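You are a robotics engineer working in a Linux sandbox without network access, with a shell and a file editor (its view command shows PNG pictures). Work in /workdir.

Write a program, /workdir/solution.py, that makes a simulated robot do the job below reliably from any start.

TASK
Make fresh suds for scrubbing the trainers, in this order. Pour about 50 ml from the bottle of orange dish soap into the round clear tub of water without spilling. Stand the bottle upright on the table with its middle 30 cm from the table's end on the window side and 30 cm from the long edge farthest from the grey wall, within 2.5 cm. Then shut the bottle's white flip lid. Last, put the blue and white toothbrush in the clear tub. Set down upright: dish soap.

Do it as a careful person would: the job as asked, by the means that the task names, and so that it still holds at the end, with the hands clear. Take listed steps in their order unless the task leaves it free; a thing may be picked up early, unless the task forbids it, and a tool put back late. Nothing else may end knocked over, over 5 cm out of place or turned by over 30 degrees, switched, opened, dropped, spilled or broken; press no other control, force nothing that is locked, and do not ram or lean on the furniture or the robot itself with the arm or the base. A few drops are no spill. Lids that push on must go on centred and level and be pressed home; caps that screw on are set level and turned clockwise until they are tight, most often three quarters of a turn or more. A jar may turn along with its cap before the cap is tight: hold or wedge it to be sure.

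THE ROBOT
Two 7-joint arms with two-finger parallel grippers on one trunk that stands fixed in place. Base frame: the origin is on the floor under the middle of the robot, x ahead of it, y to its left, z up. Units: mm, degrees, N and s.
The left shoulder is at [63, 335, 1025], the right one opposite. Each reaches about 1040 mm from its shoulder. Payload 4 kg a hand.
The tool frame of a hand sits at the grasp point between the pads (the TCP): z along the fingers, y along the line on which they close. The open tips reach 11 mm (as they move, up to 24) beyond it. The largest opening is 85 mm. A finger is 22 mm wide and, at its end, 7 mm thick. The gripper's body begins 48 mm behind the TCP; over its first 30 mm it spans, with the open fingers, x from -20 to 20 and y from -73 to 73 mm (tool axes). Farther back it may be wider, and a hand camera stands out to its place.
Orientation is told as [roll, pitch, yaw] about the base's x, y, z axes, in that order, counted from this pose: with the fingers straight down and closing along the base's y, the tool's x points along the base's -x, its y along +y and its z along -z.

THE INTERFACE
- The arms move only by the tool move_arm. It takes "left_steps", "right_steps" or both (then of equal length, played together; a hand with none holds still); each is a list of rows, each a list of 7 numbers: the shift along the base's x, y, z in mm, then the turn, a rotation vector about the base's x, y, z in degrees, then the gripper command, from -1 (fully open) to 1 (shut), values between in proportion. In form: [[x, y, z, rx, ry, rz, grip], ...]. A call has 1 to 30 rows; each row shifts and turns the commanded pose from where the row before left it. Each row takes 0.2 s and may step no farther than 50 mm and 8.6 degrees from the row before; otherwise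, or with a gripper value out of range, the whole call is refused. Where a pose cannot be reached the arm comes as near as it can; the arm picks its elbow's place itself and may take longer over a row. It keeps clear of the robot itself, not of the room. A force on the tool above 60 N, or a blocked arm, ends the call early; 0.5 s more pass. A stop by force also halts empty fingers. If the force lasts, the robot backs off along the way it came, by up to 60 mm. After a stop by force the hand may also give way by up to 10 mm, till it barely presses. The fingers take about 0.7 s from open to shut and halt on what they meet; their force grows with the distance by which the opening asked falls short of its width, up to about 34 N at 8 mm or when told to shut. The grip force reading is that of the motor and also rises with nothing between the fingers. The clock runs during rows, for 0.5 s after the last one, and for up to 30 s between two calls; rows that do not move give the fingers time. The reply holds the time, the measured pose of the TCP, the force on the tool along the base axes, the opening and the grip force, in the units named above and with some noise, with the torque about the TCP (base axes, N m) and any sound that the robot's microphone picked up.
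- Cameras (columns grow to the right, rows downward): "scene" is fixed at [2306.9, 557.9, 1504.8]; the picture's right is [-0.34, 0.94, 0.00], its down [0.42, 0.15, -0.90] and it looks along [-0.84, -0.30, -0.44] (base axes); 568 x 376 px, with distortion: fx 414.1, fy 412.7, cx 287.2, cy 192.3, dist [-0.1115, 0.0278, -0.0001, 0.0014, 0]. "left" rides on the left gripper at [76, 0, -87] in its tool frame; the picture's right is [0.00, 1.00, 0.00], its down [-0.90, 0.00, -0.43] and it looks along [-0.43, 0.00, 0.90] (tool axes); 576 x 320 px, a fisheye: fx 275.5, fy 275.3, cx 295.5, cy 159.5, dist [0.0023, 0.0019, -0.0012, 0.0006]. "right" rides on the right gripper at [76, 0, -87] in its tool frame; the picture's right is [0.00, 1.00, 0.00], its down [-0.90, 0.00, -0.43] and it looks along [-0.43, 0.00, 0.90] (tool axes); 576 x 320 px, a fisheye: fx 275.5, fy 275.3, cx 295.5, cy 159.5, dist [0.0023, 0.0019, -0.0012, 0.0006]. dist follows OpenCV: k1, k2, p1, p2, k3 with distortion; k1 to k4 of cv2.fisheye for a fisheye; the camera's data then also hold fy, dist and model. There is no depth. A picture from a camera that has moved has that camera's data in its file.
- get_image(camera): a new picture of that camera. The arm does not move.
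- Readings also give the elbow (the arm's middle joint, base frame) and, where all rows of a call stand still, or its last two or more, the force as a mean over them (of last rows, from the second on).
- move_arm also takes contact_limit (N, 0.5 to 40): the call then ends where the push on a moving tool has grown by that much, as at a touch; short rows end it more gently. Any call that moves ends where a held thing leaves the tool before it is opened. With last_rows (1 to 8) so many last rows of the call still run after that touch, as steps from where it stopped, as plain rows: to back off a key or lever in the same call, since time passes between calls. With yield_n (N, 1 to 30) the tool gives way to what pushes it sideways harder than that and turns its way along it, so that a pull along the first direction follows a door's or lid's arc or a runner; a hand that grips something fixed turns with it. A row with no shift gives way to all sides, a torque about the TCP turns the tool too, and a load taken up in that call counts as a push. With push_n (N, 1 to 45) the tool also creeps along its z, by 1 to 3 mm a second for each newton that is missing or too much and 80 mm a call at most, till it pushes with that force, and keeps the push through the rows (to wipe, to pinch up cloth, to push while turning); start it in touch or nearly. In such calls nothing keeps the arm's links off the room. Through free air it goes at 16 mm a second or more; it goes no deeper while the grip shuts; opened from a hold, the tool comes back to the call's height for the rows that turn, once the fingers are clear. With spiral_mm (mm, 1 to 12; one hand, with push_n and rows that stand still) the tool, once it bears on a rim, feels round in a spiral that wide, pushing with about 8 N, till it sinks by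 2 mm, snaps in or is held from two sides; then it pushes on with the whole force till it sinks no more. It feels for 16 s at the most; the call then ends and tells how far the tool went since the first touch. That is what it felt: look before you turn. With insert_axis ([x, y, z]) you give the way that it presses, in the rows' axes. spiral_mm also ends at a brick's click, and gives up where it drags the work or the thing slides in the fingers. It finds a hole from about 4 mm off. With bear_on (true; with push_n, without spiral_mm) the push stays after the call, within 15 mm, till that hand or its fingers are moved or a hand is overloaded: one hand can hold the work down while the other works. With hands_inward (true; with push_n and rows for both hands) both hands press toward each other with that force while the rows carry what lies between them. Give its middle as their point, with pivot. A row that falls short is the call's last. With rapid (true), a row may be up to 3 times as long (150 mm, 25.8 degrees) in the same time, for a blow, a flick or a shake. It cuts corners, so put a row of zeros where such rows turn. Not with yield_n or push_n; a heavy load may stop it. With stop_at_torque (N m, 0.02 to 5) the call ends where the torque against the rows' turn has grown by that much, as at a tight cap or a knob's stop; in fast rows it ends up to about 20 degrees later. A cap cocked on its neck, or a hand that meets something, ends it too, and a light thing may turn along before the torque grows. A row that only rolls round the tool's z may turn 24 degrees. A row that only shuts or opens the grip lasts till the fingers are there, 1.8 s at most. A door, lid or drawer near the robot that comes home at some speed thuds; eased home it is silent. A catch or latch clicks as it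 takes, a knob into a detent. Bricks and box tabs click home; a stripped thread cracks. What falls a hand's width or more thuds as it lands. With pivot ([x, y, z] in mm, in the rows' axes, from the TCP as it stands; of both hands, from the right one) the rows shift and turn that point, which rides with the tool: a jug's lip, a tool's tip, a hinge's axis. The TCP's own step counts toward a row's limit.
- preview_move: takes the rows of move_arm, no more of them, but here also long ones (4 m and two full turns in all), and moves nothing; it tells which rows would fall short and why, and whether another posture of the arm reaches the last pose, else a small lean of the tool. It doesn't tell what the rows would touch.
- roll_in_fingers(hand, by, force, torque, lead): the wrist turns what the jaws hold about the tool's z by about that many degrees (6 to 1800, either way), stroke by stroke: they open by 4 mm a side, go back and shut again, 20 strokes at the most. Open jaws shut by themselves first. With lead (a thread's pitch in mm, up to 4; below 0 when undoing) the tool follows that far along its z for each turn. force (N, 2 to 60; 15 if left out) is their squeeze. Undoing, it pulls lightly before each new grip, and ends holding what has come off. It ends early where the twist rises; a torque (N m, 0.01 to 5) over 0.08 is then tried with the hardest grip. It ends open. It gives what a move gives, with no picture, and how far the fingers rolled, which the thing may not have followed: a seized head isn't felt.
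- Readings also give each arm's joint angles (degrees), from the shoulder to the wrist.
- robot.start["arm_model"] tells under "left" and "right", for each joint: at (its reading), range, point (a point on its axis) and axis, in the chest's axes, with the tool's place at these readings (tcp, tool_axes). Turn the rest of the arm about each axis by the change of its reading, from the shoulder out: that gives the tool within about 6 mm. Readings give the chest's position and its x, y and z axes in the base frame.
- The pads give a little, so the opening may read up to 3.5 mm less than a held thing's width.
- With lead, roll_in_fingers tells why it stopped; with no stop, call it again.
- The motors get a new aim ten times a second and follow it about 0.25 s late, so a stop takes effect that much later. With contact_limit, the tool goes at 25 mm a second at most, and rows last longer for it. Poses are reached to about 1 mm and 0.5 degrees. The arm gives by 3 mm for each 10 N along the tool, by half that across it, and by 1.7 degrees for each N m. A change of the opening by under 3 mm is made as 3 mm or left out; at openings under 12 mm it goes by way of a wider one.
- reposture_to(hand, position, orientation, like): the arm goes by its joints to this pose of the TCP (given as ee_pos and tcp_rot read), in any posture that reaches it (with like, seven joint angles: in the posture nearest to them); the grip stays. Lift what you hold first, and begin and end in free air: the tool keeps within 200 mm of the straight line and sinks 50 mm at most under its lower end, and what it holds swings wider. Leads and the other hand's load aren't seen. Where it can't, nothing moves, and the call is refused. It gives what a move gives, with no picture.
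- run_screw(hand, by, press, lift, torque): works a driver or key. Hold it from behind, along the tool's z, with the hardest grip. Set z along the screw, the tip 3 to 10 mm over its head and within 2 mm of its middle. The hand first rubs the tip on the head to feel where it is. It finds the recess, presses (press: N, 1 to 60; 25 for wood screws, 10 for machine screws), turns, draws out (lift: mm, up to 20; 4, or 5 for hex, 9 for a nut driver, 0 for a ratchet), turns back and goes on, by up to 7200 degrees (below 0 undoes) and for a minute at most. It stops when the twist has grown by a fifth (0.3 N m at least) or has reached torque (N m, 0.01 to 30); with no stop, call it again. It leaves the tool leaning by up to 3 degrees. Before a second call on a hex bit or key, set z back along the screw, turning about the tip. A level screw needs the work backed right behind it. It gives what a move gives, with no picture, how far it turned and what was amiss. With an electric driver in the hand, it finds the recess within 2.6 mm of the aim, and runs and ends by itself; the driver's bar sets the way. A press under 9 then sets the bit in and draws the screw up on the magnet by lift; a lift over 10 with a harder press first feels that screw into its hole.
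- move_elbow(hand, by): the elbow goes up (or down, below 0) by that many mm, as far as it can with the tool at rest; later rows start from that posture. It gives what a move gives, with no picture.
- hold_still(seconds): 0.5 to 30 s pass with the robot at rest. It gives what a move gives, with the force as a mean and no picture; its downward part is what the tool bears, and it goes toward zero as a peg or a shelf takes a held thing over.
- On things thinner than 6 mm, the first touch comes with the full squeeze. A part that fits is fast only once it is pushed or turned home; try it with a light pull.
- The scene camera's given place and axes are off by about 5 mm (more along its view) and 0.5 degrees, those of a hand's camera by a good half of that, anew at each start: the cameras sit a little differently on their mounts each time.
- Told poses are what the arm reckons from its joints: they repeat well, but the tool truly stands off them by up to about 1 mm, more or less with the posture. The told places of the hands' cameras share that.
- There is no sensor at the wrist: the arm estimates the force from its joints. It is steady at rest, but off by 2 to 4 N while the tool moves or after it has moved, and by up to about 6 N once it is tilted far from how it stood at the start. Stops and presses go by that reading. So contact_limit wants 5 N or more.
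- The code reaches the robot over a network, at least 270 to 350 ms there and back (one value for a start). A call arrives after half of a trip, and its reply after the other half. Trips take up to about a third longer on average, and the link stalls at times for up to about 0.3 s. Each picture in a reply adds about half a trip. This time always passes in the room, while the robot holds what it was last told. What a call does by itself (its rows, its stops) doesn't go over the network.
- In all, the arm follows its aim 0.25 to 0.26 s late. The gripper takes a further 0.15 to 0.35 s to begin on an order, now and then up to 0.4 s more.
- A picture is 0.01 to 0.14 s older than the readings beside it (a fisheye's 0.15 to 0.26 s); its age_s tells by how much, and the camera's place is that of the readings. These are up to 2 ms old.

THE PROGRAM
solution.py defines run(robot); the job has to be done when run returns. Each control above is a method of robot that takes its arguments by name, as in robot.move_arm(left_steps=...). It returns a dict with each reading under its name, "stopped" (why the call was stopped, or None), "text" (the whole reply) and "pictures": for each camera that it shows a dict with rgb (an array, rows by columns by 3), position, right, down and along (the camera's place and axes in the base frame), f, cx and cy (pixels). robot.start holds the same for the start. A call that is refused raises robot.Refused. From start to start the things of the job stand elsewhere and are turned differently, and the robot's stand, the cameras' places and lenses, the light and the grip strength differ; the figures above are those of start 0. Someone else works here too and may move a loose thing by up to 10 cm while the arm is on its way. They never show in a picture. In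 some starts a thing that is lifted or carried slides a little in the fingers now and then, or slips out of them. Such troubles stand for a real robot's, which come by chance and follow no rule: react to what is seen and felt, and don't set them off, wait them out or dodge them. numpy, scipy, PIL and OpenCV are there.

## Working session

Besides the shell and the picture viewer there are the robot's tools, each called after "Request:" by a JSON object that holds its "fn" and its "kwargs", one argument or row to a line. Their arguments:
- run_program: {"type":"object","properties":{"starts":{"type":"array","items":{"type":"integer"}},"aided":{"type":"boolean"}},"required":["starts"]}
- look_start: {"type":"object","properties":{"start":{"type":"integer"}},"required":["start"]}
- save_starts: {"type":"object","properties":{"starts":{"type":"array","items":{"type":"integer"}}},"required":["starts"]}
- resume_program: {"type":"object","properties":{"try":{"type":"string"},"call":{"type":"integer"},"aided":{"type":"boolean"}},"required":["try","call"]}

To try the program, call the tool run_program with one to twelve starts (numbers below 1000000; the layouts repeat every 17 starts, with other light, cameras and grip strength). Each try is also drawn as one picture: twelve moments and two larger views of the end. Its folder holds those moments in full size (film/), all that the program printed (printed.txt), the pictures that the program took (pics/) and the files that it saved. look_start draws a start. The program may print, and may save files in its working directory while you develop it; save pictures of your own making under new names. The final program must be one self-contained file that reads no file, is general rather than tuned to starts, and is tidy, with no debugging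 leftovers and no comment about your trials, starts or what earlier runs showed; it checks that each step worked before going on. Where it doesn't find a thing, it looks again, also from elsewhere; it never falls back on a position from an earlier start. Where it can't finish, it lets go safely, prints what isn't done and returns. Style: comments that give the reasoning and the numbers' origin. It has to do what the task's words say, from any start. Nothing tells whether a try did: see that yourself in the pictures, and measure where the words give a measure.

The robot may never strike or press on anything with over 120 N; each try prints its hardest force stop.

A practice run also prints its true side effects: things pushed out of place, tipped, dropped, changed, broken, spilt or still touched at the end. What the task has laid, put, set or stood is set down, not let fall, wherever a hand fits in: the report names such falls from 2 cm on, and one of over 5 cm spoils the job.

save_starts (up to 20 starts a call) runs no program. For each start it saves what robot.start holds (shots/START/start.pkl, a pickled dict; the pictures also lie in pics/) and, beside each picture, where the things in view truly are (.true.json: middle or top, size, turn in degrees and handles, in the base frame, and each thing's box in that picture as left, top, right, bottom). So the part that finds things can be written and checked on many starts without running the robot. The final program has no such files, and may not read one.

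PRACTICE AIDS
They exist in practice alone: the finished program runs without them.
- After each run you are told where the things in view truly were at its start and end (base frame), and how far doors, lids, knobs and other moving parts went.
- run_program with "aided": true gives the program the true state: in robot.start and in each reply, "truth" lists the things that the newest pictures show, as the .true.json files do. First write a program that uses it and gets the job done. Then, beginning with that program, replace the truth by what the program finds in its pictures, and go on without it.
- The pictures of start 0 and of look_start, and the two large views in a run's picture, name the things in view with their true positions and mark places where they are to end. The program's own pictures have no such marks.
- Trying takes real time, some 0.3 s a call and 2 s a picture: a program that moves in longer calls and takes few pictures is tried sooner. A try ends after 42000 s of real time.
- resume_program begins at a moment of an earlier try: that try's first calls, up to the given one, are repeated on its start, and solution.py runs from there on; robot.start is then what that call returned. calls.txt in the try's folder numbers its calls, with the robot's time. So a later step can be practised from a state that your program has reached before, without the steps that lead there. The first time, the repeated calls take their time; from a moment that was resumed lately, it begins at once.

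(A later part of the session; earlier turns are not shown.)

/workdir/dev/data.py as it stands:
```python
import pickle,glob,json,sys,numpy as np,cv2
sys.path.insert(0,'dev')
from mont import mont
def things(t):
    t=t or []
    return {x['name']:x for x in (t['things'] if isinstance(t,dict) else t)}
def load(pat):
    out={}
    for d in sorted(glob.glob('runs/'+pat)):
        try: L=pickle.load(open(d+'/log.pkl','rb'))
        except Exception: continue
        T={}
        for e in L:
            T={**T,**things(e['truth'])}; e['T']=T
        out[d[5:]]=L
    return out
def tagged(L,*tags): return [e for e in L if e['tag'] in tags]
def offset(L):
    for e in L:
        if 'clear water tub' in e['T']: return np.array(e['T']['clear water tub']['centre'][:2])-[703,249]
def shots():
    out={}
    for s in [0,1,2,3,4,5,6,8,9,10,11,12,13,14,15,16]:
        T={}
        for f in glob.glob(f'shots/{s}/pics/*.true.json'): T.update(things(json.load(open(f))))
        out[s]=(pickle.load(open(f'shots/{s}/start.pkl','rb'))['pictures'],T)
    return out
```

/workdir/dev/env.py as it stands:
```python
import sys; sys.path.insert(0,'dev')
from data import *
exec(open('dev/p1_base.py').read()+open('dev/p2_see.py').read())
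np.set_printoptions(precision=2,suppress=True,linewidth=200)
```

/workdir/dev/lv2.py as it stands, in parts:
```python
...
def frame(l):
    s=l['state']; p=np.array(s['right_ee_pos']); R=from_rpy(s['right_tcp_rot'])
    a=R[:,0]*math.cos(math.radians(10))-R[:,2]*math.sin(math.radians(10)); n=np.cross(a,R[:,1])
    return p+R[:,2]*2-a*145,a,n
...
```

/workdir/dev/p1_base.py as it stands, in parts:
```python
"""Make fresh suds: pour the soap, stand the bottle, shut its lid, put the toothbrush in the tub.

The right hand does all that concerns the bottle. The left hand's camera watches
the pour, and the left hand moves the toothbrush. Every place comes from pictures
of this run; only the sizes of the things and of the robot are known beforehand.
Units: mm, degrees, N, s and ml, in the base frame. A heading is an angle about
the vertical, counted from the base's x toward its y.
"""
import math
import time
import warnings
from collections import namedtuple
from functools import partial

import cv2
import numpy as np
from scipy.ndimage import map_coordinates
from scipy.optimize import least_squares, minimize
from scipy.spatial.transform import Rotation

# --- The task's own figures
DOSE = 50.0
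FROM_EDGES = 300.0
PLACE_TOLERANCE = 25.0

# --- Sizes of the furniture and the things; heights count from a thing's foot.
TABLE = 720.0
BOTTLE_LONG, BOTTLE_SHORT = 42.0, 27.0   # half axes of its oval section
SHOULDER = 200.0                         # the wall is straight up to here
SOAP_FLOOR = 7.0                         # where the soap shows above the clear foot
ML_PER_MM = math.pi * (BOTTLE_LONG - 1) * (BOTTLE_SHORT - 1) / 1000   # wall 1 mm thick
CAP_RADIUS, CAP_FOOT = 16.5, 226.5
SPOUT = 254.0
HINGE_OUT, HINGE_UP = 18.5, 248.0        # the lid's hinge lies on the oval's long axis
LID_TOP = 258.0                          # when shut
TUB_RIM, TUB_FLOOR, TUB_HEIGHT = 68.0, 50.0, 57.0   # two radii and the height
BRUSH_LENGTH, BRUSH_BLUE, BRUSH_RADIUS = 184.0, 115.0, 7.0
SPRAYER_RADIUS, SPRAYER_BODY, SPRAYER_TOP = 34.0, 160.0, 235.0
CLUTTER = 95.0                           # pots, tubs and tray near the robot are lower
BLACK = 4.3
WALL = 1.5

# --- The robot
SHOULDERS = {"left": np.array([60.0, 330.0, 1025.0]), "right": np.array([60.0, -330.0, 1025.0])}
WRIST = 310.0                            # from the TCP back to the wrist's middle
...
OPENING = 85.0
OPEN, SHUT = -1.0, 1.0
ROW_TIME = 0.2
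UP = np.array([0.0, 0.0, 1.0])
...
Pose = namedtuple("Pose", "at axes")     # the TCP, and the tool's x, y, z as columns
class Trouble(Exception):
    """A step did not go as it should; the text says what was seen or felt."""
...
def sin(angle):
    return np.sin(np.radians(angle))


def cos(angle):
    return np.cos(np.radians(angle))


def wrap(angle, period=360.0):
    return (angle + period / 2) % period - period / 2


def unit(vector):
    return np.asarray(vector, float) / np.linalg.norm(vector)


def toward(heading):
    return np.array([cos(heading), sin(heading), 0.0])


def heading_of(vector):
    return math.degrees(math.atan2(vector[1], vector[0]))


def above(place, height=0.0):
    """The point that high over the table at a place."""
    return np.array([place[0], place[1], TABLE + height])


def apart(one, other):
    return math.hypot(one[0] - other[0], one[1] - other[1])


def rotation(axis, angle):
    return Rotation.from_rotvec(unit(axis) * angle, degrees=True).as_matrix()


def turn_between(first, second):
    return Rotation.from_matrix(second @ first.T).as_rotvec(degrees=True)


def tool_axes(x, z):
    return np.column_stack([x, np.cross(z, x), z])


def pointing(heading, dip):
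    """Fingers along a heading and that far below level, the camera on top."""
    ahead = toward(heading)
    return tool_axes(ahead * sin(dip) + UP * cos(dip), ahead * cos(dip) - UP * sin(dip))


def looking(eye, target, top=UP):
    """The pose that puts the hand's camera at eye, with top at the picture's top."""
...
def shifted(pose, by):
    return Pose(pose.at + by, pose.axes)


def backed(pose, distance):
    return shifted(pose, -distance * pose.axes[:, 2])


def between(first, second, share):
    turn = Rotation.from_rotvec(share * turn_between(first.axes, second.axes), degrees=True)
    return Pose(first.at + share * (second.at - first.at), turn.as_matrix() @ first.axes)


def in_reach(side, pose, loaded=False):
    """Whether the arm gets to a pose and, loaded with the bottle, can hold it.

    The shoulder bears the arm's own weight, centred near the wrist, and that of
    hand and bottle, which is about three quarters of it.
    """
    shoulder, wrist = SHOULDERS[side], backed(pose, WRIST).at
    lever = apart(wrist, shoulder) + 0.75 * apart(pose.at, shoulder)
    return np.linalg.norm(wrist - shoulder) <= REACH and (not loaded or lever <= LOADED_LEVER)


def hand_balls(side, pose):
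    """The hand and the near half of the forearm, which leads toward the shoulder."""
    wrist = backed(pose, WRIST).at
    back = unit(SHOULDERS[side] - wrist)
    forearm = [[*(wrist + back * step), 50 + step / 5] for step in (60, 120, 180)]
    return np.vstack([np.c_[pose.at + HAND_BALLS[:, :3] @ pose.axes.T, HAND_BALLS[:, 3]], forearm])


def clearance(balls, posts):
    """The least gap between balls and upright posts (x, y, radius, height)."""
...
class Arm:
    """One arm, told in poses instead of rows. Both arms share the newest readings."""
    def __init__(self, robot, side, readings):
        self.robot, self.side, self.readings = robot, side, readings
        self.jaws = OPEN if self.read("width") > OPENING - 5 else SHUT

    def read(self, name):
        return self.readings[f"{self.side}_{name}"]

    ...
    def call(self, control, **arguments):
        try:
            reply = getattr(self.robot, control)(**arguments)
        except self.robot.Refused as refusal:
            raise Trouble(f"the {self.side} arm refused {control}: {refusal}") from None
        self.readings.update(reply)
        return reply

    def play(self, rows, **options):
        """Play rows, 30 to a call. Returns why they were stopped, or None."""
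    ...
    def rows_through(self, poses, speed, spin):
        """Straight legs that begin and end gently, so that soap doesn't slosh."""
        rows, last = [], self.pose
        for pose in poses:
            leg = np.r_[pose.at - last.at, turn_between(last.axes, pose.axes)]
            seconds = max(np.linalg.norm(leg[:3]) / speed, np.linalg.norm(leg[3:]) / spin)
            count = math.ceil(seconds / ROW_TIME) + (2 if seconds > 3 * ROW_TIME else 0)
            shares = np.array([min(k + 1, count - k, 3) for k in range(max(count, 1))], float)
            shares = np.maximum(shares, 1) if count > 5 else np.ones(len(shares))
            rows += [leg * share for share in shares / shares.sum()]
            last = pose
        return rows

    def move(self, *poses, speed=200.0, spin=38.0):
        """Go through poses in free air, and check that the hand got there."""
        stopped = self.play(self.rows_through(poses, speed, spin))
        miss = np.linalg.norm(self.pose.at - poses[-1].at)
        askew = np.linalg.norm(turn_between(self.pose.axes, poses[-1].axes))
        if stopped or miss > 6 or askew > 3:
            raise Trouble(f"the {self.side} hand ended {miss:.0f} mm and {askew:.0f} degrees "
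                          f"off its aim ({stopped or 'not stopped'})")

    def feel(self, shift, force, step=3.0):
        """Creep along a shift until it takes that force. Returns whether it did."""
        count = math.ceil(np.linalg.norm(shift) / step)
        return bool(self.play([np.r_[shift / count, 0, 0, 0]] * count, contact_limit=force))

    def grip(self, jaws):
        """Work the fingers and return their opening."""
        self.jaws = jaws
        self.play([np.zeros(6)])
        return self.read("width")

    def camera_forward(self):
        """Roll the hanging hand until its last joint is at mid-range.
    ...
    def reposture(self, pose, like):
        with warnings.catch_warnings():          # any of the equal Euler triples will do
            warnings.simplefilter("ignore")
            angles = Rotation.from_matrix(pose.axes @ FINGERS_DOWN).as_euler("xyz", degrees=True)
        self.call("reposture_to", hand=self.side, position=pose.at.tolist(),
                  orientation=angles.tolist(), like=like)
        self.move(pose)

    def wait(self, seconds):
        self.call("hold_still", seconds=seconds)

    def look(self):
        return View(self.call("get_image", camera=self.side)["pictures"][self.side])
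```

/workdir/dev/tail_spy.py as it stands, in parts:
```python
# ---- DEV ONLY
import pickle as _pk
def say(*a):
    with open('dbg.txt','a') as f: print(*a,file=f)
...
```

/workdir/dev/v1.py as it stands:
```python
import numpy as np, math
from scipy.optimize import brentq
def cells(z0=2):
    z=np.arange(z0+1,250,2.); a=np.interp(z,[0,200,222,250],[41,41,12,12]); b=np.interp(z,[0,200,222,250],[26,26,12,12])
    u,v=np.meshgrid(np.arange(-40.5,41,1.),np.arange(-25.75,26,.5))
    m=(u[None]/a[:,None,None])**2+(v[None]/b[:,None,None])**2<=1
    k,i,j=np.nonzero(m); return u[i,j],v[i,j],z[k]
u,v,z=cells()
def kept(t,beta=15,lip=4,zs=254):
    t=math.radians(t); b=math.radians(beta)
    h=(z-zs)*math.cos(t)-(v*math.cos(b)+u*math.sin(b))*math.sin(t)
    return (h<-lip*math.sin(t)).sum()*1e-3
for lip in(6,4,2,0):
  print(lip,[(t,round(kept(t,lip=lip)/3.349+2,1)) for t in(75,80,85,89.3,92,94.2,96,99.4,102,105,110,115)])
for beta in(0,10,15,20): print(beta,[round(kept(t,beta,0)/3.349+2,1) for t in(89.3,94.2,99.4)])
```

```bash
cd /workdir; cat > dev/v2.py <<'E'
exec(open('dev/v1.py').read().split('for lip')[0])
u,v,z=u[::7],v[::7],z[::7]
def H(t,beta):
    t=math.radians(t); b=math.radians(beta)
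    return np.sort((z-254)*math.cos(t)-(v*math.cos(b)+u*math.sin(b))*math.sin(t))
def head(h,L): return h[int((L-2)*3.349/7e-3)]
# readings: tilt, final level, drops in N per 1.33 s
for t,Lf,d in((94.2,79.5,[.28,.22,.15,.12,.10]),(99.4,41.5,[.38,.24,.18,.11,.06])):
    h=H(t,15); ml=np.array(d)/.0101
    for i in range(5):
        L=Lf+(ml[i:].sum()-ml[i]/2)/3.349; print(t,round(L,1),'head',round(head(h,L),1),'Q',round(ml[i]/1.33,1))
    print('stall head',head(h,Lf))
print('101',head(H(101,15),100),35, 'noflow',head(H(89.3,15),112))
for L in(60,75,85,95,105,120,140): print(L,[(t,round(float(head(H(t,0),L-7)),1)) for t in(88,90,92,94,95,96,97,98,99,100,102,104)])
E
python3 dev/v2.py; grep -v truth runs/006_start12/dbg.txt | cut -c1-120 | head -40
```

```text
94.2 101.1 head 8.8 Q 20.8
94.2 93.7 head 7.4 Q 16.4
94.2 88.2 head 6.3 Q 11.2
94.2 84.2 head 5.5 Q 8.9
94.2 81.0 head 4.8 Q 7.4
stall head 4.538323386290559
99.4 64.6 head 13.6 Q 28.3
99.4 55.4 head 11.3 Q 17.9
99.4 49.2 head 9.6 Q 13.4
99.4 44.9 head 8.5 Q 8.2
99.4 42.4 head 7.7 Q 4.5
stall head 7.4858045346364
101 25.60237106419344 35 noflow -1.071992909041344
60 [(88, -15.8), (90, -10.8), (92, -5.7), (94, -0.9), (95, 1.4), (96, 3.7), (97, 6.0), (98, 8.2), (99, 10.3), (100, 12.3), (102, 16.1), (104, 19.8)]
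75 [(88, -12.7), (90, -7.8), (92, -2.7), (94, 2.1), (95, 4.5), (96, 6.9), (97, 9.2), (98, 11.5), (99, 13.8), (100, 16.1), (102, 20.4), (104, 24.6)]
85 [(88, -10.7), (90, -5.8), (92, -0.8), (94, 4.0), (95, 6.5), (96, 8.8), (97, 11.2), (98, 13.6), (99, 16.0), (100, 18.4), (102, 23.0), (104, 27.1)]
95 [(88, -8.8), (90, -3.8), (92, 1.1), (94, 6.0), (95, 8.4), (96, 10.8), (97, 13.3), (98, 15.7), (99, 18.2), (100, 20.6), (102, 25.4), (104, 30.0)]
105 [(88, -6.9), (90, -1.8), (92, 2.9), (94, 7.8), (95, 10.3), (96, 12.8), (97, 15.3), (98, 17.8), (99, 20.3), (100, 22.8), (102, 27.7), (104, 32.4)]
120 [(88, -4.1), (90, 0.7), (92, 5.7), (94, 10.7), (95, 13.2), (96, 15.8), (97, 18.3), (98, 20.9), (99, 23.4), (100, 26.0), (102, 31.1), (104, 36.3)]
140 [(88, -0.4), (90, 4.7), (92, 9.5), (94, 14.6), (95, 17.2), (96, 19.8), (97, 22.4), (98, 25.0), (99, 27.7), (100, 30.3), (102, 35.7), (104, 41.2)]
 t=14.5 right p=[ 650.5 -241.1 1038. ] z=[-0.299  0.938 -0.174] F=[7.5, -2.7, -1.5] M=[0.09, 0.05, 0.8] w=85.3 g=0.0 q=[
 t=16.3 right p=[ 649.6 -240.5  908.1] z=[-0.304  0.937 -0.172] F=[8.7, -4.6, -1.8] M=[0.32, 0.12, 0.9] w=85.3 g=0.0 q=[
 t=19.4 right p=[ 610.7 -118.4  864.9] z=[-0.308  0.936 -0.17 ] F=[7.9, -5.2, -2.5] M=[0.42, 0.0, 0.74] w=85.3 g=0.1 q=[
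 t=21.5 right p=[ 610.5 -118.5  864.1] z=[-0.307  0.936 -0.172] F=[8.2, -5.4, -2.0] M=[0.28, 0.14, 0.81] w=54.0 g=29.3 q
 t=26.1 right p=[ 611.5 -118.  1124.5] z=[-0.308  0.935 -0.175] F=[7.1, -3.2, -6.9] M=[0.31, 0.02, 0.63] w=54.0 g=30.3 q
 t=30.2 right p=[ 795.4   85.3 1070.3] z=[ 0.567  0.806 -0.172] F=[8.2, -2.7, -4.2] M=[-0.12, 0.14, 1.14] w=54.0 g=29.8 
 t=39.6 left p=[ 686.3  214.9 1047.6] z=[ 0.641 -0.766  0.044] F=[-1.5, 1.6, 3.2] M=[0.37, 0.67, 0.12] w=85.3 g=0.0 q=[-
 t=41.9 left p=[744.4 193.1 984.4] z=[ 0.385 -0.834  0.396] F=[-0.9, 1.2, 3.9] M=[0.23, 0.61, 0.08] w=85.3 g=0.1 q=[-29.
 t=45.1 left p=[612.2 308.2 938.3] z=[ 0.5   -0.863 -0.07 ] F=[-1.7, 0.8, 3.8] M=[0.39, 0.48, 0.29] w=85.3 g=0.1 q=[-46.
 t=49.3 right p=[795.  85. 949.] z=[ 0.725  0.654 -0.216] F=[5.9, -0.3, -3.6] M=[0.06, 0.38, 0.61] w=54.0 g=30.1 q=[-9.7
   W 70 51.6 [5.93, -0.56, -3.64] [0.08, 0.36, 0.59] [-9.7, 84.9, -78.4, 81.9, 166.7, 28.4, -16.5]
   W 80 54.6 [6.15, -0.72, -6.14] [0.15, 0.12, 0.8] [-9.4, 83.0, -75.3, 82.1, 169.9, 27.9, -12.5]
   W 70 57.5 [5.94, -0.31, -3.7] [-0.07, 0.29, 0.58] [-9.8, 85.2, -78.7, 82.1, 167.3, 28.6, -16.3]
   W 80 60.3 [6.22, -0.59, -4.91] [-0.09, 0.18, 0.44] [-9.4, 82.8, -75.2, 82.0, 169.5, 27.7, -12.2]
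   W 70 63.3 [5.31, -0.79, -3.7] [-0.06, 0.41, 0.55] [-9.8, 85.2, -78.7, 82.1, 166.9, 28.7, -16.1]
   W 100 65.9 [4.12, 0.0, -3.55] [-0.31, -0.06, 0.29] [-8.1, 78.8, -68.8, 82.1, 175.0, 27.4, -3.9]
   W 100 67.7 [4.14, 0.01, -2.9] [-0.32, -0.05, 0.29] [-8.1, 78.8, -68.8, 82.2, 175.0, 27.4, -3.9]
   W 70 70.9 [5.69, -0.43, -2.41] [-0.11, 0.13, 0.54] [-9.8, 86.3, -80.8, 82.1, 164.7, 29.6, -12.4]
   W 70 72.7 [5.68, -0.45, -2.43] [-0.1, 0.11, 0.53] [-9.8, 86.3, -80.8, 82.1, 164.7, 29.6, -12.4]
   W 100 75.2 [5.17, -1.34, -3.31] [0.1, -0.1, 0.62] [-8.5, 79.8, -70.7, 82.1, 172.8, 27.3, -0.3]
   W 100 76.5 [5.17, -1.36, -3.0] [0.1, -0.14, 0.59] [-8.5, 79.8, -70.7, 82.1, 172.8, 27.3, -0.3]
   W 70 79.7 [6.03, -2.36, -1.57] [-0.09, 0.14, 0.58] [-10.1, 88.1, -83.4, 82.0, 162.7, 29.9, -7.7]
   W 100 82.3 [5.92, -2.23, -3.28] [-0.06, -0.13, 0.78] [-9.0, 81.4, -73.2, 82.0, 170.4, 27.4, 4.5]
   W 100 83.6 [5.92, -2.24, -3.16] [-0.05, -0.13, 0.79] [-9.0, 81.3, -73.2, 82.0, 170.4, 27.4, 4.5]
   W 70 86.6 [4.78, -1.21, -1.91] [-0.13, 0.17, 0.6] [-10.1, 87.6, -83.1, 81.8, 161.7, 29.6, -7.3]
 t=91.1 right p=[ 795.6   84.3 1069.8] z=[ 0.563  0.807 -0.175] F=[8.2, -0.5, -3.2] M=[-0.01, 0.01, 0.8] w=54.0 g=29.3 q
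   W up 105.4 [7.22, -0.9, -3.0] [-0.1, -0.18, 0.78] [-12.8, 82.6, -94.1, 71.6, 98.6, 17.1, -14.6]
   W up 114.7 [7.17, -0.93, -3.03] [-0.08, -0.18, 0.77] [-12.8, 82.6, -94.1, 71.6, 98.6, 17.1, -14.6]
   W up 124.0 [7.19, -0.95, -3.04] [-0.08, -0.18, 0.78] [-12.8, 82.6, -94.1, 71.6, 98.6, 17.1, -14.6]
```

```bash
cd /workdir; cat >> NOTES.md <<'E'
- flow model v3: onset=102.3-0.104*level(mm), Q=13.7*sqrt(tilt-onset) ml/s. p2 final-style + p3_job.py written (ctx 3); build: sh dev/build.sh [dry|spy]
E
python3 - <<'E'
s=open('dev/p1_base.py').read()
a=s.index('"""Make fresh'); b=s.index('# --- The robot')
s='''"""Make fresh suds: pour the soap, stand the bottle, shut its lid, put the toothbrush in the tub.

The bottle and its place are on the robot's right and the tub is on its left, too
far across for the loaded right arm. So the right hand fetches the bottle and
passes it to the left, which pours while the right hand's camera finds the tub and
reads the soap's level. The right hand takes the bottle back, stands it and shuts
the lid. The left hand then moves the toothbrush.

Every place comes from this run's pictures; only the sizes of the things and of
the robot are known beforehand. Units: mm, degrees, N, s and ml, in the base frame.
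A heading is an angle about the vertical, counted from the base's x toward its y.
"""
import itertools
import math
import warnings
from collections import namedtuple
from functools import partial

import cv2
import numpy as np
from scipy.spatial.transform import Rotation

# --- The task's own figures
DOSE = 50.0
FROM_EDGES = 300.0
PLACE_TOLERANCE = 25.0

# --- Measured sizes of the table and the things; heights count from a thing's foot.
TABLE = 720.0
BOTTLE_LONG, BOTTLE_SHORT = 42.0, 27.0   # half axes of its oval section
WALL = 1.3
SOAP_FLOOR = 5.5                         # the soap shows from here up
SHOULDER = 200.0                         # the wall is straight up to here
ML_PER_MM = math.pi * (BOTTLE_LONG - WALL) * (BOTTLE_SHORT - WALL) / 1000
CAP_RADIUS, CAP_FOOT, SPOUT = 16.5, 226.5, 254.0
HINGE_OUT, HINGE_UP = 18.5, 248.0        # the lid's hinge lies on the oval's long axis
LID_THICKNESS = 10.0
TUB_RIM, TUB_FLOOR, TUB_HEIGHT = 68.0, 50.0, 57.0   # two radii and the height
BRUSH_LENGTH, BRUSH_RADIUS = 184.0, 7.0
BRUSH_BLUE = 125.0                       # from the head's tip to the blue handle's middle
SPRAYER_TOP = 235.0                      # the tallest thing near the job but the bottle

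# --- How the soap runs
# Tipped over its broad side, the bottle begins to pour when the soap stands just
# over the spout. By its shape that takes 0.104 degrees less for each mm of fill.
ONSET_EMPTY, ONSET_PER_MM = 102.3, 0.104
# As from any small hole, the flow grows as the root of the head, and so of the
# tilt beyond the onset: this many ml a second at one degree (by weighing).
FLOW = 13.7

'''+s[b:]
s=s.replace('''        self.jaws = OPEN if self.read("width") > OPENING - 5 else SHUT
''','''        self.jaws = OPEN
        self.heard = ""
''')
s=s.replace('''        self.readings.update(reply)
        return reply
''','''        self.readings.update(reply)
        self.heard += str(reply.get("heard", ""))
        return reply
''')
a=s.index('    def move(self'); b=s.index('    def feel(')
s=s[:a]+'''    def move(self, *poses, speed=200.0, spin=38.0):
        """Go through poses in free air, and check that the hand got there.

        Rows shift the commanded pose. After a press that lies beyond the measured
        one, so a second, short move may be needed.
        """
        stopped = self.play(self.rows_through(poses, speed, spin))
        if not stopped and gap_between(self.pose, poses[-1]) > 2:
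            stopped = self.play(self.rows_through(poses[-1:], 40, 10))
        miss = gap_between(self.pose, poses[-1])
        if stopped or miss > 6:
            raise Trouble(f"the {self.side} hand ended {miss:.0f} mm off its aim "
                          f"({stopped or 'not stopped'})")

'''+s[b:]
s=s.replace('''def in_reach(''','''def gap_between(first, second):
    """How far two poses differ; a degree counts as the 2 mm that it makes across a hand."""
    turn = turn_between(first.axes, second.axes)
    return max(np.linalg.norm(first.at - second.at), 2 * np.linalg.norm(turn))


def in_reach(''')
s=s.replace('''            count = math.ceil(seconds / ROW_TIME) + (2 if seconds > 3 * ROW_TIME else 0)
            shares = np.array([min(k + 1, count - k, 3) for k in range(max(count, 1))], float)
            shares = np.maximum(shares, 1) if count > 5 else np.ones(len(shares))
            rows += [leg * share for share in shares / shares.sum()]
''','''            count = max(math.ceil(seconds / ROW_TIME), 1)
            shares = np.ones(count) if count < 4 else np.r_[1, 2, [3] * (count - 2), 2, 1]
            rows += [leg * share for share in shares / shares.sum()]
''')
s=s.replace('''        """Work the fingers and return their opening."""
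        self.jaws = jaws
''','''        """Work the fingers and return their opening."""
        self.jaws = jaws
''')
s=s.replace('''def pointing(heading''','''def jaws_for(opening):
    return 1 - 2 * opening / OPENING


def pointing(heading''')
open('dev/p1_base.py','w').write(s)
E
cat > dev/p2_see.py <<'E'
# ------------------------------------------------------------------ seeing
#
# Each thing is found by laying its known shape over a picture and seeking the
# place where the shape's outline meets the right steps in colour. A fit scores up
# to 1; it is believed above a mark midway between a thing's score and clutter's.

BLACK = 4.3   # the logarithm of a quarter of full brightness

Bottle = namedtuple("Bottle", "foot heading level")   # the heading of its long axis
Brush = namedtuple("Brush", "tip heading")            # it points with its head


class View:
    """A picture from a hand's fisheye camera, and the way from points to its pixels."""

    def __init__(self, picture):
        self.eye = np.array(picture["position"], float)
        self.axes = np.array([picture["right"], picture["down"], picture["along"]], float)
        self.focal = np.array([picture["f"], picture["fy"]])
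        self.centre = np.array([picture["cx"], picture["cy"]])
        self.bend = [*picture["dist"][::-1], 1.0]
        # Logarithms turn shade, exposure and colour cast into offsets, which drop
        # out of a step; the 8 keeps the grain of dark parts small.
        rgb = cv2.GaussianBlur(np.asarray(picture["rgb"], np.float32), (0, 0), 0.6)
        self.colour = np.log(rgb + 8)
        red, green, blue = self.colour.transpose(2, 0, 1)
        self.light = (red + green + blue) / 3
        self.warm = red - blue
        self.green = green - (red + blue) / 2
        # Orange has its green midway between its red and blue. The yellow tub, the
        # green tray and the red pot are warm too, but far from that.
        off_hue = np.maximum(abs(self.green - 0.02) - 0.05, 0)
        self.orange = np.clip(self.warm - 4 * off_hue, -0.1, 0.7) * (self.light > BLACK)
        # Likewise the toothbrush is cold without being green like the basin on the floor.
        self.blue = np.clip(-self.warm - 2 * np.maximum(self.green - 0.2, 0), -0.1, 1.0)

    def pixels(self, spots):
        seen = (np.asarray(spots) - self.eye) @ self.axes.T
        aside = np.hypot(seen[..., 0], seen[..., 1]) + 1e-9
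        angle = np.arctan2(aside, seen[..., 2])
        scale = angle * np.polyval(self.bend, angle ** 2) / aside
        return self.centre + self.focal * seen[..., :2] * scale[..., None]

    def at(self, image, spots):
        """An image's values where points show in it; NaN outside the picture."""
        pixels = self.pixels(spots).astype(np.float32)
        values = cv2.remap(image, pixels.reshape(-1, *pixels.shape[-2:]), None, cv2.INTER_LINEAR,
                           borderValue=(np.nan,) * 3)
        return values.reshape(pixels.shape[:-1] + image.shape[2:])

    def mean(self, image, spots):
        return np.nan_to_num(self.at(image, spots)).mean(axis=-1)

    def step(self, image, inner, outer, plain):
        """How plainly an image falls across an outline, from -1 to 1.

        Of a colour image, any change counts. No point counts for much more than a
        plain step, so that a long faint edge beats a short strong one.
        """
        fall = np.nan_to_num(self.at(image, inner) - self.at(image, outer))
        if image.ndim == 3:
            fall = np.linalg.norm(fall, axis=-1)
        return np.tanh(fall / plain).mean(axis=-1)


def placed(x, y, heading, ahead, left, z):
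    """Points given ahead of and to the left of a place that faces along a heading."""
    return np.stack(np.broadcast_arrays(x + ahead * cos(heading) - left * sin(heading),
                                        y + ahead * sin(heading) + left * cos(heading), z), axis=-1)


def circle(count):
    return np.arange(count) * 360.0 / count


def both_sides(count):
    return np.resize([1.0, -1.0], count)


def best_fit(score, guess, spread, rounds=14):
    """The parameters within guess +- spread that score best, and that score.

    A cloud of candidates is scored at once. The best of them breed the next cloud
    by steps as large as their own differences, so it shrinks as they come to agree.
    """
    random = np.random.default_rng(0)
    guess, spread = np.asarray(guess, float), np.asarray(spread, float)
    cloud = guess + spread * random.uniform(-1, 1, (5000, len(guess)))
    for _ in range(rounds):
        scores = score(*cloud.T[..., None])
        best = cloud[np.argsort(-scores)[:40]]
        parent, one, other = best[random.integers(len(best), size=(3, 300))]
        brood = parent + (one - other) * random.uniform(0.1, 0.7, (300, 1))
        cloud = np.vstack([best, np.clip(brood, guess - spread, guess + spread)])
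    return best[0], float(scores.max())


def find_goal(view):
    """Where the bottle is to stand, or None.

    The window is behind the robot and the grey wall on its left, so the measures
    count from the table's near right corner. There the brown floor is warmer than
    the lilac cloth along both edges.
    """
    along = np.linspace(10, 280, 28)

    def score(x, y, heading):
        spot = partial(placed, x, y, heading, z=TABLE)
        return np.mean([view.step(view.warm, floor, cloth, 0.1) for gap in (3, 10, 25)
                        for floor, cloth in ((spot(along, -gap), spot(along, gap)),
                                             (spot(-gap, along), spot(gap, along)))], axis=0)

    corner, fit = best_fit(score, [520, -500, 0], [220, 250, 12])
    return placed(*corner, FROM_EDGES, FROM_EDGES, TABLE) if fit > 0.62 else None


def bottle_outline(view, x, y, heading, level):
    """How well a bottle that stands there and is filled so far fits a picture."""
    eye = placed(0, 0, -heading, view.eye[0] - x, view.eye[1] - y, 0)
    along = np.linspace(-0.95, 0.95, 12)

    def edge(image, plain, oval, part, low, high=None):
        # An oval's sides show where the lines of sight graze it.
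        ahead, left = eye[..., 0] / oval[0], eye[..., 1] / oval[1]
        graze = np.degrees(np.arccos(1 / np.hypot(ahead, left).clip(1)))
        turn, upward = {"near": (graze * along, -1), "far": (180 + (180 - graze) * along, 1),
                        "sides": (graze * both_sides(len(along)), 0)}[part]
        angle = np.degrees(np.arctan2(left, ahead)) + turn
        height = low if high is None else low + (high - low) * (along + 1) / 2

        def rim(out):
            return placed(x, y, heading, (oval[0] + out) * cos(angle),
                          (oval[1] + out) * sin(angle), TABLE + height + upward * out)

        return sum(view.step(image, rim(-gap), rim(gap), plain) for gap in (1.2, 3.5)) / 2

    # The soap's surface is the plainest part, but could lie anywhere along the line
    # of sight; the foot and the cap, whose heights are known, fix the distance.
    wall, cap = np.array([BOTTLE_LONG, BOTTLE_SHORT]), (CAP_RADIUS, CAP_RADIUS)
    return (0.25 * edge(view.orange, 0.25, wall - WALL, "far", level)
            + 0.15 * edge(view.colour, 0.2, wall - WALL, "near", level)
            + 0.15 * edge(view.orange, 0.2, wall - WALL, "sides", SOAP_FLOOR, level)
            + 0.15 * edge(view.colour, 0.2, wall, "sides", level, SHOULDER)
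            + 0.15 * edge(view.colour, 0.2, wall - WALL, "near", WALL)
            + 0.10 * edge(view.colour, 0.3, cap, "near", CAP_FOOT)
            + 0.05 * edge(view.colour, 0.3, cap, "sides", CAP_FOOT, HINGE_UP))


def find_bottle(view, guess, spread):
    """The bottle, if it stands upright within spread of a guess; else None."""
    def orange_patch(x, y):
        ring = partial(placed, x, y, circle(18), left=0, z=TABLE + 60)
        return view.step(view.orange, ring(15), ring(70), 0.4)

    near, _ = best_fit(orange_patch, guess[:2], [spread, spread], rounds=3)
    (x, y, heading, level), fit = best_fit(partial(bottle_outline, view),
                                           [*near, 0, 105], [40, 40, 100, 65])
    return Bottle(above((x, y)), heading, level) if fit > 0.56 else None


def find_lid(view, bottle):
    """The heading from the lid's hinge across the cap, and how far the lid stands open."""
    def score(front, x, y, angle):
        def ring(radius):
            out = HINGE_OUT + radius * cos(circle(24))
            return placed(x, y, front, out * cos(angle) - LID_THICKNESS * sin(angle) - HINGE_OUT,
                          radius * sin(circle(24)),
                          TABLE + HINGE_UP + out * sin(angle) + LID_THICKNESS * cos(angle))

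        rim = sum(view.step(view.colour, ring(CAP_RADIUS - gap), ring(CAP_RADIUS + gap), 0.2)
                  for gap in (1.0, 2.5)) / 2
        tint = np.ptp(view.at(view.colour, ring(CAP_RADIUS / 2)), axis=-1)   # white has none
        return rim - 2 * np.nan_to_num(tint, nan=1).mean(axis=-1)

    fits = {front: best_fit(partial(score, front), [*bottle.foot[:2], 75], [4, 4, 75], rounds=6)
            for front in (bottle.heading, bottle.heading + 180)}
    front = max(fits, key=lambda heading: fits[heading][1])
    return front, fits[front][0][2]


def find_tub(view, guess, spread):
    """The middle of the clear tub's foot, or None.

    Its rim is paler and less blue than the cloth, and has no colour of its own. What
    it holds is darker than its wall, with soap in it or without.
    """
    def score(x, y):
        def ring(radius, height):
            return placed(x, y, circle(36), radius, 0, TABLE + height)

        rim, cloth = ring(TUB_RIM + 1, TUB_HEIGHT), ring(TUB_RIM + 9, TUB_HEIGHT)
        wall, water = ring(TUB_FLOOR + 14, 25), ring(TUB_FLOOR, 25)
        steps = (view.step(view.light, rim, cloth, 0.1) + view.step(view.warm, rim, cloth, 0.05)
                 + view.step(view.light, wall, water, 0.1))
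        return steps / 3 - view.mean(abs(view.green), rim)

    place, fit = best_fit(score, guess[:2], [spread, spread], rounds=8)
    return above(place) if fit > 0.38 else None


def find_sprayer(views, guess, spread):
    """The sprayer as posts (x, y, radius, height) to keep clear of, or None.

    Its black head is a bar 98 mm long on a collar. One picture leaves the height of
    a black patch open, so a point counts only if it is black in every view.
    """
    def score(x, y, heading):
        def black(ahead, left, height):
            spots = placed(x, y, heading, ahead, left, TABLE + height)
            light = np.max([view.at(view.light, spots) for view in views], axis=0)
            return np.nan_to_num((BLACK + 0.3 - light) / 0.5).clip(0, 1).mean(axis=-1)

        return (0.7 * black(np.linspace(-40, 40, 12), 3 * both_sides(12), SPRAYER_TOP - 13)
                + 0.3 * black(0, 0, np.linspace(180, 205, 4))
                - black(62 * cos(circle(18)), 20 * sin(circle(18)), SPRAYER_TOP - 7))

    (x, y, heading), fit = best_fit(score, [*guess[:2], 0], [spread, spread, 100])
    head = [(*placed(x, y, heading, ahead, 0, 0)[:2], 16, SPRAYER_TOP) for ahead in (-35, 0, 35)]
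    # The body, 34 mm in radius, stands 8 mm toward one of the head's ends.
    return [(x, y, 42, 160), *head] if fit > 0.6 else None


def find_brush(view, guess, spread, height=BRUSH_RADIUS, slope=0.0):
    """The toothbrush, with the middle of its handle that high and its head down a slope."""
    def blue_patch(x, y):
        return view.mean(view.blue, placed(x, y, circle(12), 7 + 3 * both_sides(12), 0,
                                           TABLE + height))

    def score(x, y, heading):
        def line(ahead, left=0):
            return placed(x, y, heading, ahead * cos(slope), left,
                          TABLE + height - ahead * sin(slope))

        # From the handle's middle: blue to 57 mm either way, a white inlay toward
        # the tail, and the white neck from 57 to 97 mm toward the head.
        handle, side = np.linspace(-50, 50, 12), both_sides(12)
        neck, thumb, inlay = 77 + handle / 3, 30 + handle / 3, -17 + handle / 3
        return (2 * view.step(view.blue, line(handle, 4 * side), line(handle, 12 * side), 0.5)
                + 2 * view.step(view.blue, line(handle), line(handle, 25 * side), 0.5)
                + view.step(view.blue, line(52 * side), line(62 * side), 0.5)
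                + view.step(view.light, line(neck), line(neck, 9 * side), 0.2)
                + view.step(view.blue, line(thumb), line(inlay), 0.3)) / 7

    near, _ = best_fit(blue_patch, guess[:2], [spread, spread], rounds=4)
    # One end at a time, since the handle alone fits nearly as well the wrong way round.
    middle, _ = best_fit(score, [*near, 0], [60, 60, 200])
    (x, y, heading), fit = max((best_fit(score, middle + [0, 0, turn], [12, 12, 6], rounds=6)
                                for turn in (0, 180)), key=lambda found: found[1])
    tip = placed(x, y, heading, BRUSH_BLUE * cos(slope), 0,
                 TABLE + height - BRUSH_BLUE * sin(slope))
    return Brush(tip, heading) if fit > 0.45 else None


def lace_beside(view, brush, from_tip):
    """The share of the fingers' ground beside the toothbrush that is not bare cloth."""
    def ground(along, aside):
        ahead, left = np.meshgrid(-along, np.r_[aside, -aside])
        return view.at(view.warm, placed(*brush.tip[:2], brush.heading, ahead, left, TABLE + 2))

    # The beige lace is warmer than the cloth, which is most of what lies around.
    cloth = np.nanpercentile(ground(np.arange(0, BRUSH_LENGTH, 4), np.arange(15, 60, 4)), 35)
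    under = ground(from_tip + np.arange(-15, 16, 2), np.arange(10, 27, 2))
    return float(np.mean(under > cloth + 0.12))


def read_level(view, place, heading):
    """A held bottle's foot height and soap level from an end-on picture, or None.

    Up the bottle's near end the soap is one unbroken orange stretch. Its length
    gives the level however the bottle may have slid in the fingers.
    """
    half = BOTTLE_LONG - WALL
    heights = view.eye[2] + np.arange(-190, 70, 0.25)
    strip = placed(*place[:2], heading, -half, np.linspace(-7, 7, 15), heights[:, None])
    orange = np.median(np.nan_to_num(view.at(view.orange, strip)), axis=1)
    full = np.percentile(orange, 88)
    ends = np.flatnonzero(np.diff(np.r_[False, orange > 0.55 * full, False])).reshape(-1, 2)
    if full < 0.25:
        return None
    low, high = ends[np.argmax(ends[:, 1] - ends[:, 0])]
    bottom, top = heights[low], heights[high - 1]
    if top < view.eye[2]:   # seen from above, the upper edge is the surface's far end
        distance = apart(view.eye, place)
        top = view.eye[2] + (top - view.eye[2]) * (distance + half) / (distance - half)
    foot = bottom - SOAP_FLOOR
    return (foot, top - foot) if top - bottom > 15 else None


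E
cat > dev/p3_job.py <<'E'
# ------------------------------------------------------------------ plans

# Where the cameras look down on the table from, first choice first. From 500 mm up
# one picture takes in a hand's half of the job, and the hand is over everything.
LOOKOUTS = {
    "right": [looking((x, y, 1270), (x, y, TABLE), toward(0))
              for x, y in ((680, -250), (620, -80), (560, -380))],
    "left": [looking((x, y, 1230), (x + 60, aim, TABLE), toward(0))
             for x, y, aim in ((560, 280, 280), (560, 420, 380), (620, 190, 220))]}

# The bottle is carried with its foot 50 mm over the sprayer. The hands meet on the
# robot's midline, where both can lie level and face each other.
CARRY = SPRAYER_TOP + 50
MEETING, MEETING_HEADING = above((480, 0), CARRY), 95.0
GRIP_DIP = 10.0      # the fingers point this far down, which lifts the wrist over the pots
FETCH_HEIGHT = 150.0  # and the hand's underside clears their 85 mm
POUR_HEIGHT = 100.0  # about the middle of the soap in the lying bottle
HANDS_APART = 48.0   # two hands on the bottle: a finger's width, and as much again to spare
SPOUT_OVER_TABLE = 175.0   # the pouring hand reaches 73 mm lower, and clears tray and brushes

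# How a hand has the bottle: how high over its foot, and by what angle the fingers
# are turned from its long axis.
Hold = namedtuple("Hold", "height askew")


def width_across(askew):
    return 2 * math.hypot(BOTTLE_SHORT * cos(askew), BOTTLE_LONG * sin(askew))


def holding(foot, heading, hold):
    """The hand's pose on an upright bottle whose long axis has that heading.

    The bottle's near end stays 38 mm from the TCP, 10 mm short of the palm.
    """
    heading += hold.askew
    deep = 38 - width_across(90 - hold.askew) / 2
    return Pose(foot + UP * hold.height + deep * toward(heading), pointing(heading, GRIP_DIP))


def facing_away(heading):
    """Of the two headings of a long axis, that which leads away from the right arm."""
    return wrap(heading - 30, 180) + 30


def plan_fetch(bottle, posts):
    """The hold nearest to end-on in which the right arm can lift the bottle.

    At 60 degrees askew the bottle is 78 mm wide, and only just fits the jaws.
    """
    heading = facing_away(bottle.heading)
    for askew in sorted(range(-60, 61, 2), key=abs):
        hold = Hold(FETCH_HEIGHT, askew)
        pose = holding(bottle.foot, heading, hold)
        if (in_reach("right", pose, loaded=True) and in_reach("right", backed(pose, 85))
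                and clearance(hand_balls("right", pose), posts) > 0):
            return heading, hold
    raise Trouble("the bottle stands where the right hand can't take it")


def tipped(tub, heading, hold, tilt):
    """The left hand's pose with the bottle tipped to its right, over the bottle's broad side.

    So the pads lie over and under the bottle and fix its tilt, the open lid is
    beside the stream, and the spout is over the tub's middle when the soap runs.
    """
    upright = holding(above(tub, SPOUT_OVER_TABLE - hold.height), heading, hold)
    return Pose(upright.at + (SPOUT - hold.height + 5) * toward(heading + 90),
                rotation(toward(heading), tilt) @ upright.axes)


def plan_pour(tub, hold, posts):
    """The left hand's heading for the pour; at -30 degrees its joints are mid-range."""
    for heading in (-30, -15, -45, 0, 15):
        pose = tipped(tub, heading, hold, 95)
        if (all(in_reach("left", stage, loaded=True) for stage in (pose, shifted(pose, UP * 220)))
                and clearance(hand_balls("left", pose), posts) > 25):
            return heading
    raise Trouble("the tub stands where the left hand can't pour into it")


def plan_pulse(level, amount):
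    """The onset, the tilt beyond it and the rows to stay there, for an amount of soap.

    About 5 degrees beyond the onset, half a degree of error changes the flow by
    only a twentieth. The two rows there and back pour as much as 1.3 at rest.
    """
    ramps = 1.3
    rows = max(round(amount / (FLOW * math.sqrt(5) * ROW_TIME) - ramps), 0)
    beyond = (amount / ((rows + ramps) * ROW_TIME * FLOW)) ** 2
    sinking = ONSET_PER_MM * amount / ML_PER_MM / 2   # the onset grows as the soap runs out
    return ONSET_EMPTY - ONSET_PER_MM * level, min(beyond + sinking, 8.4), rows


def along_path(poses, count=6):
    return [between(first, second, share) for first, second in zip(poses, poses[1:])
            for share in np.linspace(0, 1, count)]


def twist(pose):
    """How far the hanging left hand is rolled from its last joint's mid-range."""
    outward = backed(pose, WRIST).at - SHOULDERS["left"]
    return wrap(heading_of(pose.axes[:, 0]) - heading_of(outward))


BrushPlan = namedtuple("BrushPlan", "pick carry put")

# The toothbrush is longer than the tub is wide. It goes in head first, to 6 mm short
# of the floor's far edge, and lies on the rim; each end is let go 4 mm over its rest.
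BRUSH_TIP_IN = np.array([6 - TUB_FLOOR, 12.0])               # outward, up
BRUSH_ON_RIM = np.array([TUB_RIM, TUB_HEIGHT + BRUSH_RADIUS + 4])
BRUSH_SLOPE = heading_of(BRUSH_ON_RIM - BRUSH_TIP_IN)


def brush_moves(brush, tub, from_tip, flip, lean, tail, roll):
    """The left hand's poses for one way of taking the toothbrush and laying it in.

    The fingers lean along the brush at the pick. In the tub its tail points along
    a heading, and it is rolled about its length.
    """
    ahead = toward(brush.heading)
    axes = tool_axes(flip * (ahead * cos(lean) + UP * sin(lean)), ahead * sin(lean) - UP * cos(lean))
    # The nearly shut tips reach 23.5 mm past the TCP; their lower corner stays 2 mm up.
    tips = above(brush.tip - from_tip * ahead, 2 + 11 * abs(sin(lean)))
    pick = Pose(tips - 23.5 * axes[:, 2], axes)
    down = -toward(tail) * cos(BRUSH_SLOPE) - UP * sin(BRUSH_SLOPE)
    laid = rotation(down, roll) @ tool_axes(down, unit(UP - down * down[2])) @ tool_axes(ahead, UP).T
    tip = tub + BRUSH_TIP_IN[0] * toward(tail) + BRUSH_TIP_IN[1] * UP
    put = Pose(tip + laid @ (pick.at - brush.tip), laid @ axes)
    # Carried low, with the tip 30 mm over the rim: a slip does no harm from there.
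    lift = UP * (TUB_HEIGHT + 30)
    return BrushPlan(pick, [shifted(pick, lift), shifted(put, lift - UP * BRUSH_TIP_IN[1])], put)


def plan_brush(brush, tub, posts, laces):
    """The simplest way to move the toothbrush that keeps hand and brush off the sprayer.

    laces tells, for each place on the handle, how much lace the fingers would meet.
    The tail is to point left or toward the robot: tray and yellow tub crowd the rest.
    """
    def effort(way):
        from_tip, _, lean, tail, roll = way
        return (400 * laces[from_tip] + 0.15 * abs(from_tip - 105)   # it balances at 105
                + abs(lean) + 0.7 * abs(roll) + 0.1 * abs(tail - 135))

    ways = itertools.product(laces, (1, -1), (0, 12, -12, 24, -24), range(60, 211, 15),
                             (0, 15, -15, 30, -30))
    length = brush.tip - np.outer(np.linspace(0, BRUSH_LENGTH, 9), toward(brush.heading))
    best, least = None, math.inf
    for way in sorted(ways, key=effort):
        if effort(way) >= least:
            break
        plan = pick, carry, put = brush_moves(brush, tub, *way)
        # The last joint has 175 degrees either way, and must not be led the wrong way round.
        if (max(abs(twist(pick)), abs(twist(put))) > 135 or abs(twist(put) - twist(pick)) > 160
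                or not in_reach("left", put)):
            continue
        carried = along_path([pick, *carry, put])
        empty = (along_path([shifted(pick, UP * SPRAYER_TOP), backed(pick, 90), pick], 4)
                 + along_path([put, backed(put, 70), LOOKOUTS["left"][0]]))
        if not all(in_reach("left", pose) for pose in carried + empty):
            continue
        in_hand = (length - pick.at) @ pick.axes
        spots = np.vstack([pose.at + in_hand @ pose.axes.T for pose in carried])
        brush_gap = clearance(np.c_[spots, np.full(len(spots), BRUSH_RADIUS)], posts)
        hand_gap = clearance(np.vstack([hand_balls("left", pose) for pose in carried + empty]), posts)
        cost = effort(way) + 3 * max(40 - hand_gap, 0) + 3 * max(20 - brush_gap, 0)
        if hand_gap > 5 and cost < least:
            best, least = plan, cost
    if best is None:
        raise Trouble("the toothbrush lies where the left hand can't take it")
    return best


# ------------------------------------------------------------------ the job

class Job:
    """The steps, and what is known between them."""

    def __init__(self, robot):
        readings = dict(robot.start)
        self.left, self.right = Arm(robot, "left", readings), Arm(robot, "right", readings)
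        self.goal = self.tub = self.bottle = None
        self.posts = []
        self.holds = {}   # for the arms that have the bottle
        self.poured = 0.0

    def search(self, arm, what, finder, lookouts):
        """Look from one pose after another until a thing is found."""
        for pose in lookouts:
            if gap_between(arm.pose, pose) > 3:
                arm.move(pose)
            found = finder(arm.look())
            if found is not None:
                return found
        raise Trouble(f"{what} could not be seen")

    def retry(self, step, times=3):
        """Take a step that begins by looking, and again if it goes wrong."""
        for left in reversed(range(times)):
            try:
                return step()
            except Trouble as trouble:
                if not left or self.holds:
                    raise
                print(f"Once more: {trouble}.")

    # --- Looking round

    def survey(self):
        left, right = self.left, self.right
        for arm in (right, left):
            arm.camera_forward()
        self.goal = self.search(right, "the table's corner", find_goal, LOOKOUTS["right"])
        self.bottle = self.search(right, "the bottle", lambda view: find_bottle(view, (700, -80), 300),
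                                  LOOKOUTS["right"])
        self.tub = self.search(left, "the tub", lambda view: find_tub(view, (720, 260), 260),
                               LOOKOUTS["left"])
        for poses in zip(LOOKOUTS["right"], LOOKOUTS["left"]):
            views = [self.search(arm, "the table", lambda view: view, [pose])
                     for arm, pose in zip((right, left), poses)]
            self.posts = find_sprayer(views, (660, 110), 260) or []
            if self.posts:
                break
        # Level hands want the wrists turned over, which keeps them off their limits.
        left.reposture(self.left_waiting(), like=[0, 30, 0, 110, 90, -75, -40])
        right.reposture(Pose(above((700, -200), 410), pointing(30, GRIP_DIP)),
                        like=[0, 50, 0, 100, 0, -60, 0])

    @staticmethod
    def left_waiting():
        return Pose(MEETING + (0, 200, 130), pointing(-70, GRIP_DIP))

    def look_at_bottle(self):
        """Find the standing bottle near where it was, and return the view of it.

        From above and aslant, the oval shows its heading and the lid its side.
        """
        for _ in range(3):
            foot, axis = self.bottle.foot, facing_away(self.bottle.heading)
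            heading = min(axis - 45 if axis > 20 else axis + 45, 60)
            lookouts = [looking(foot - back * toward(heading + turn) + UP * high, foot + UP * 110)
                        for turn, back, high in ((0, 200, 400), (-25, 230, 430), (0, 280, 500))]

            def finder(view):
                bottle = find_bottle(view, foot, 140)
                return bottle and (bottle, view)

            self.bottle, view = self.search(self.right, "the standing bottle", finder, lookouts)
            if apart(self.bottle.foot, foot) < 30:   # else it is off the picture's middle
                break
        return view

    # --- Handling the bottle

    def has_bottle(self, arm):
        return 2 * BOTTLE_SHORT - 6 < arm.read("width") < 2 * BOTTLE_LONG - 2

    def let_go(self, arm):
        """Open, and draw the fingers back until they are clear of the bottle."""
        arm.grip(OPEN)
        self.holds.pop(arm, None)
        arm.move(backed(arm.pose, 100), speed=100)

    def fetch_bottle(self):
        """Take the bottle in the right hand and lift it over the other things."""
        arm = self.right
        self.look_at_bottle()
        foot = self.bottle.foot
        heading, hold = plan_fetch(self.bottle, self.posts)
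        grasp = holding(foot, heading, hold)
        arm.move(shifted(backed(grasp, 90), UP * 10))
        # A last look from here tells whether it is still there, and is truer sideways.
        seen = find_bottle(arm.look(), foot, 30)
        sideways = grasp.axes[:, 1]
        if seen is None or apart(seen.foot, foot) > 30 or abs((seen.foot - foot) @ sideways) > 12:
            arm.move(shifted(arm.pose, UP * 130))
            raise Trouble("the bottle is no longer where it was")
        grasp = shifted(grasp, sideways * ((seen.foot - foot) @ sideways))
        try:
            arm.move(backed(grasp, 70), grasp, speed=70)
            arm.grip(SHUT)
            # Lifted only a little at first, a bottle that slips stays on its foot.
            arm.move(shifted(grasp, UP * 12), speed=40)
            arm.wait(0.5)
            if not self.has_bottle(arm):
                raise Trouble(f"the fingers closed to {arm.read('width'):.0f} mm, not on the bottle")
            arm.move(shifted(grasp, UP * 100), speed=120)
        except Trouble:
            if self.has_bottle(arm):
                self.touch_down(arm, arm.pose.at[2] - grasp.at[2] + 10)
            self.let_go(arm)
            raise
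        # The jaws turn a skew bottle part of the way to end-on; its width tells how far.
        angles = np.linspace(0, hold.askew, 31)
        askew = min(angles, key=lambda angle: abs(width_across(angle) - arm.read("width")))
        self.holds[arm] = Hold(hold.height, askew)
        high = Pose(above(grasp.at, CARRY + hold.height),
                    pointing(min(heading + hold.askew, 60), GRIP_DIP))
        arm.move(high)

    def pass_bottle(self, giver, taker, height):
        """Pass the bottle from hand to hand; the giver lets go only once the taker has it."""
        headings = {self.right: MEETING_HEADING, self.left: MEETING_HEADING - 180}
        giver.move(holding(MEETING, headings[giver], self.holds[giver]))
        hold = Hold(height, 0.0)
        grasp = holding(MEETING, headings[taker], hold)
        if not self.has_bottle(giver):
            raise Trouble(f"the bottle is no longer in the {giver.side} hand")
        try:
            taker.move(backed(grasp, 95))
            taker.move(grasp, speed=80)
            taker.grip(SHUT)
            if not self.has_bottle(taker):
                raise Trouble(f"the {taker.side} hand did not get hold of the bottle")
        except Trouble:
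            self.let_go(taker)
            raise
        self.holds[taker] = hold
        self.let_go(giver)

    def take_bottle_back(self):
        """The right hand takes it over the left one, or under it if it has slid far down."""
        height = self.holds[self.left].height
        over = max(height + HANDS_APART, FETCH_HEIGHT)
        self.pass_bottle(self.left, self.right, over if over < SHOULDER - 20 else height - HANDS_APART)
        self.left.move(self.left_waiting())

    def touch_down(self, arm, depth):
        """Lower the bottle until the table bears it.

        The felt force wavers by 4 N in motion, so 6 N is the least to go by, and a
        touch is believed only if it is felt twice at one height.
        """
        lowest, last = arm.pose.at[2] - depth, math.inf
        for _ in range(5):
            if not arm.feel(-UP * max(arm.pose.at[2] - lowest, 8), 6):
                break
            if abs(arm.pose.at[2] - last) < 4:
                return
            last = arm.pose.at[2]
        raise Trouble("the table was not felt under the bottle")

    def set_down(self, arm, place, headings):
        hold = self.holds[arm]
        for heading in headings:
            pose = holding(place, heading - hold.askew, hold)
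            if all(in_reach(arm.side, shifted(pose, UP * up), loaded=True) for up in (0, CARRY)):
                break
        # The last 45 mm are felt out, as the bottle may have slid down in the fingers.
        arm.move(shifted(pose, UP * CARRY), shifted(pose, UP * 45))
        self.touch_down(arm, 70)
        self.let_go(arm)
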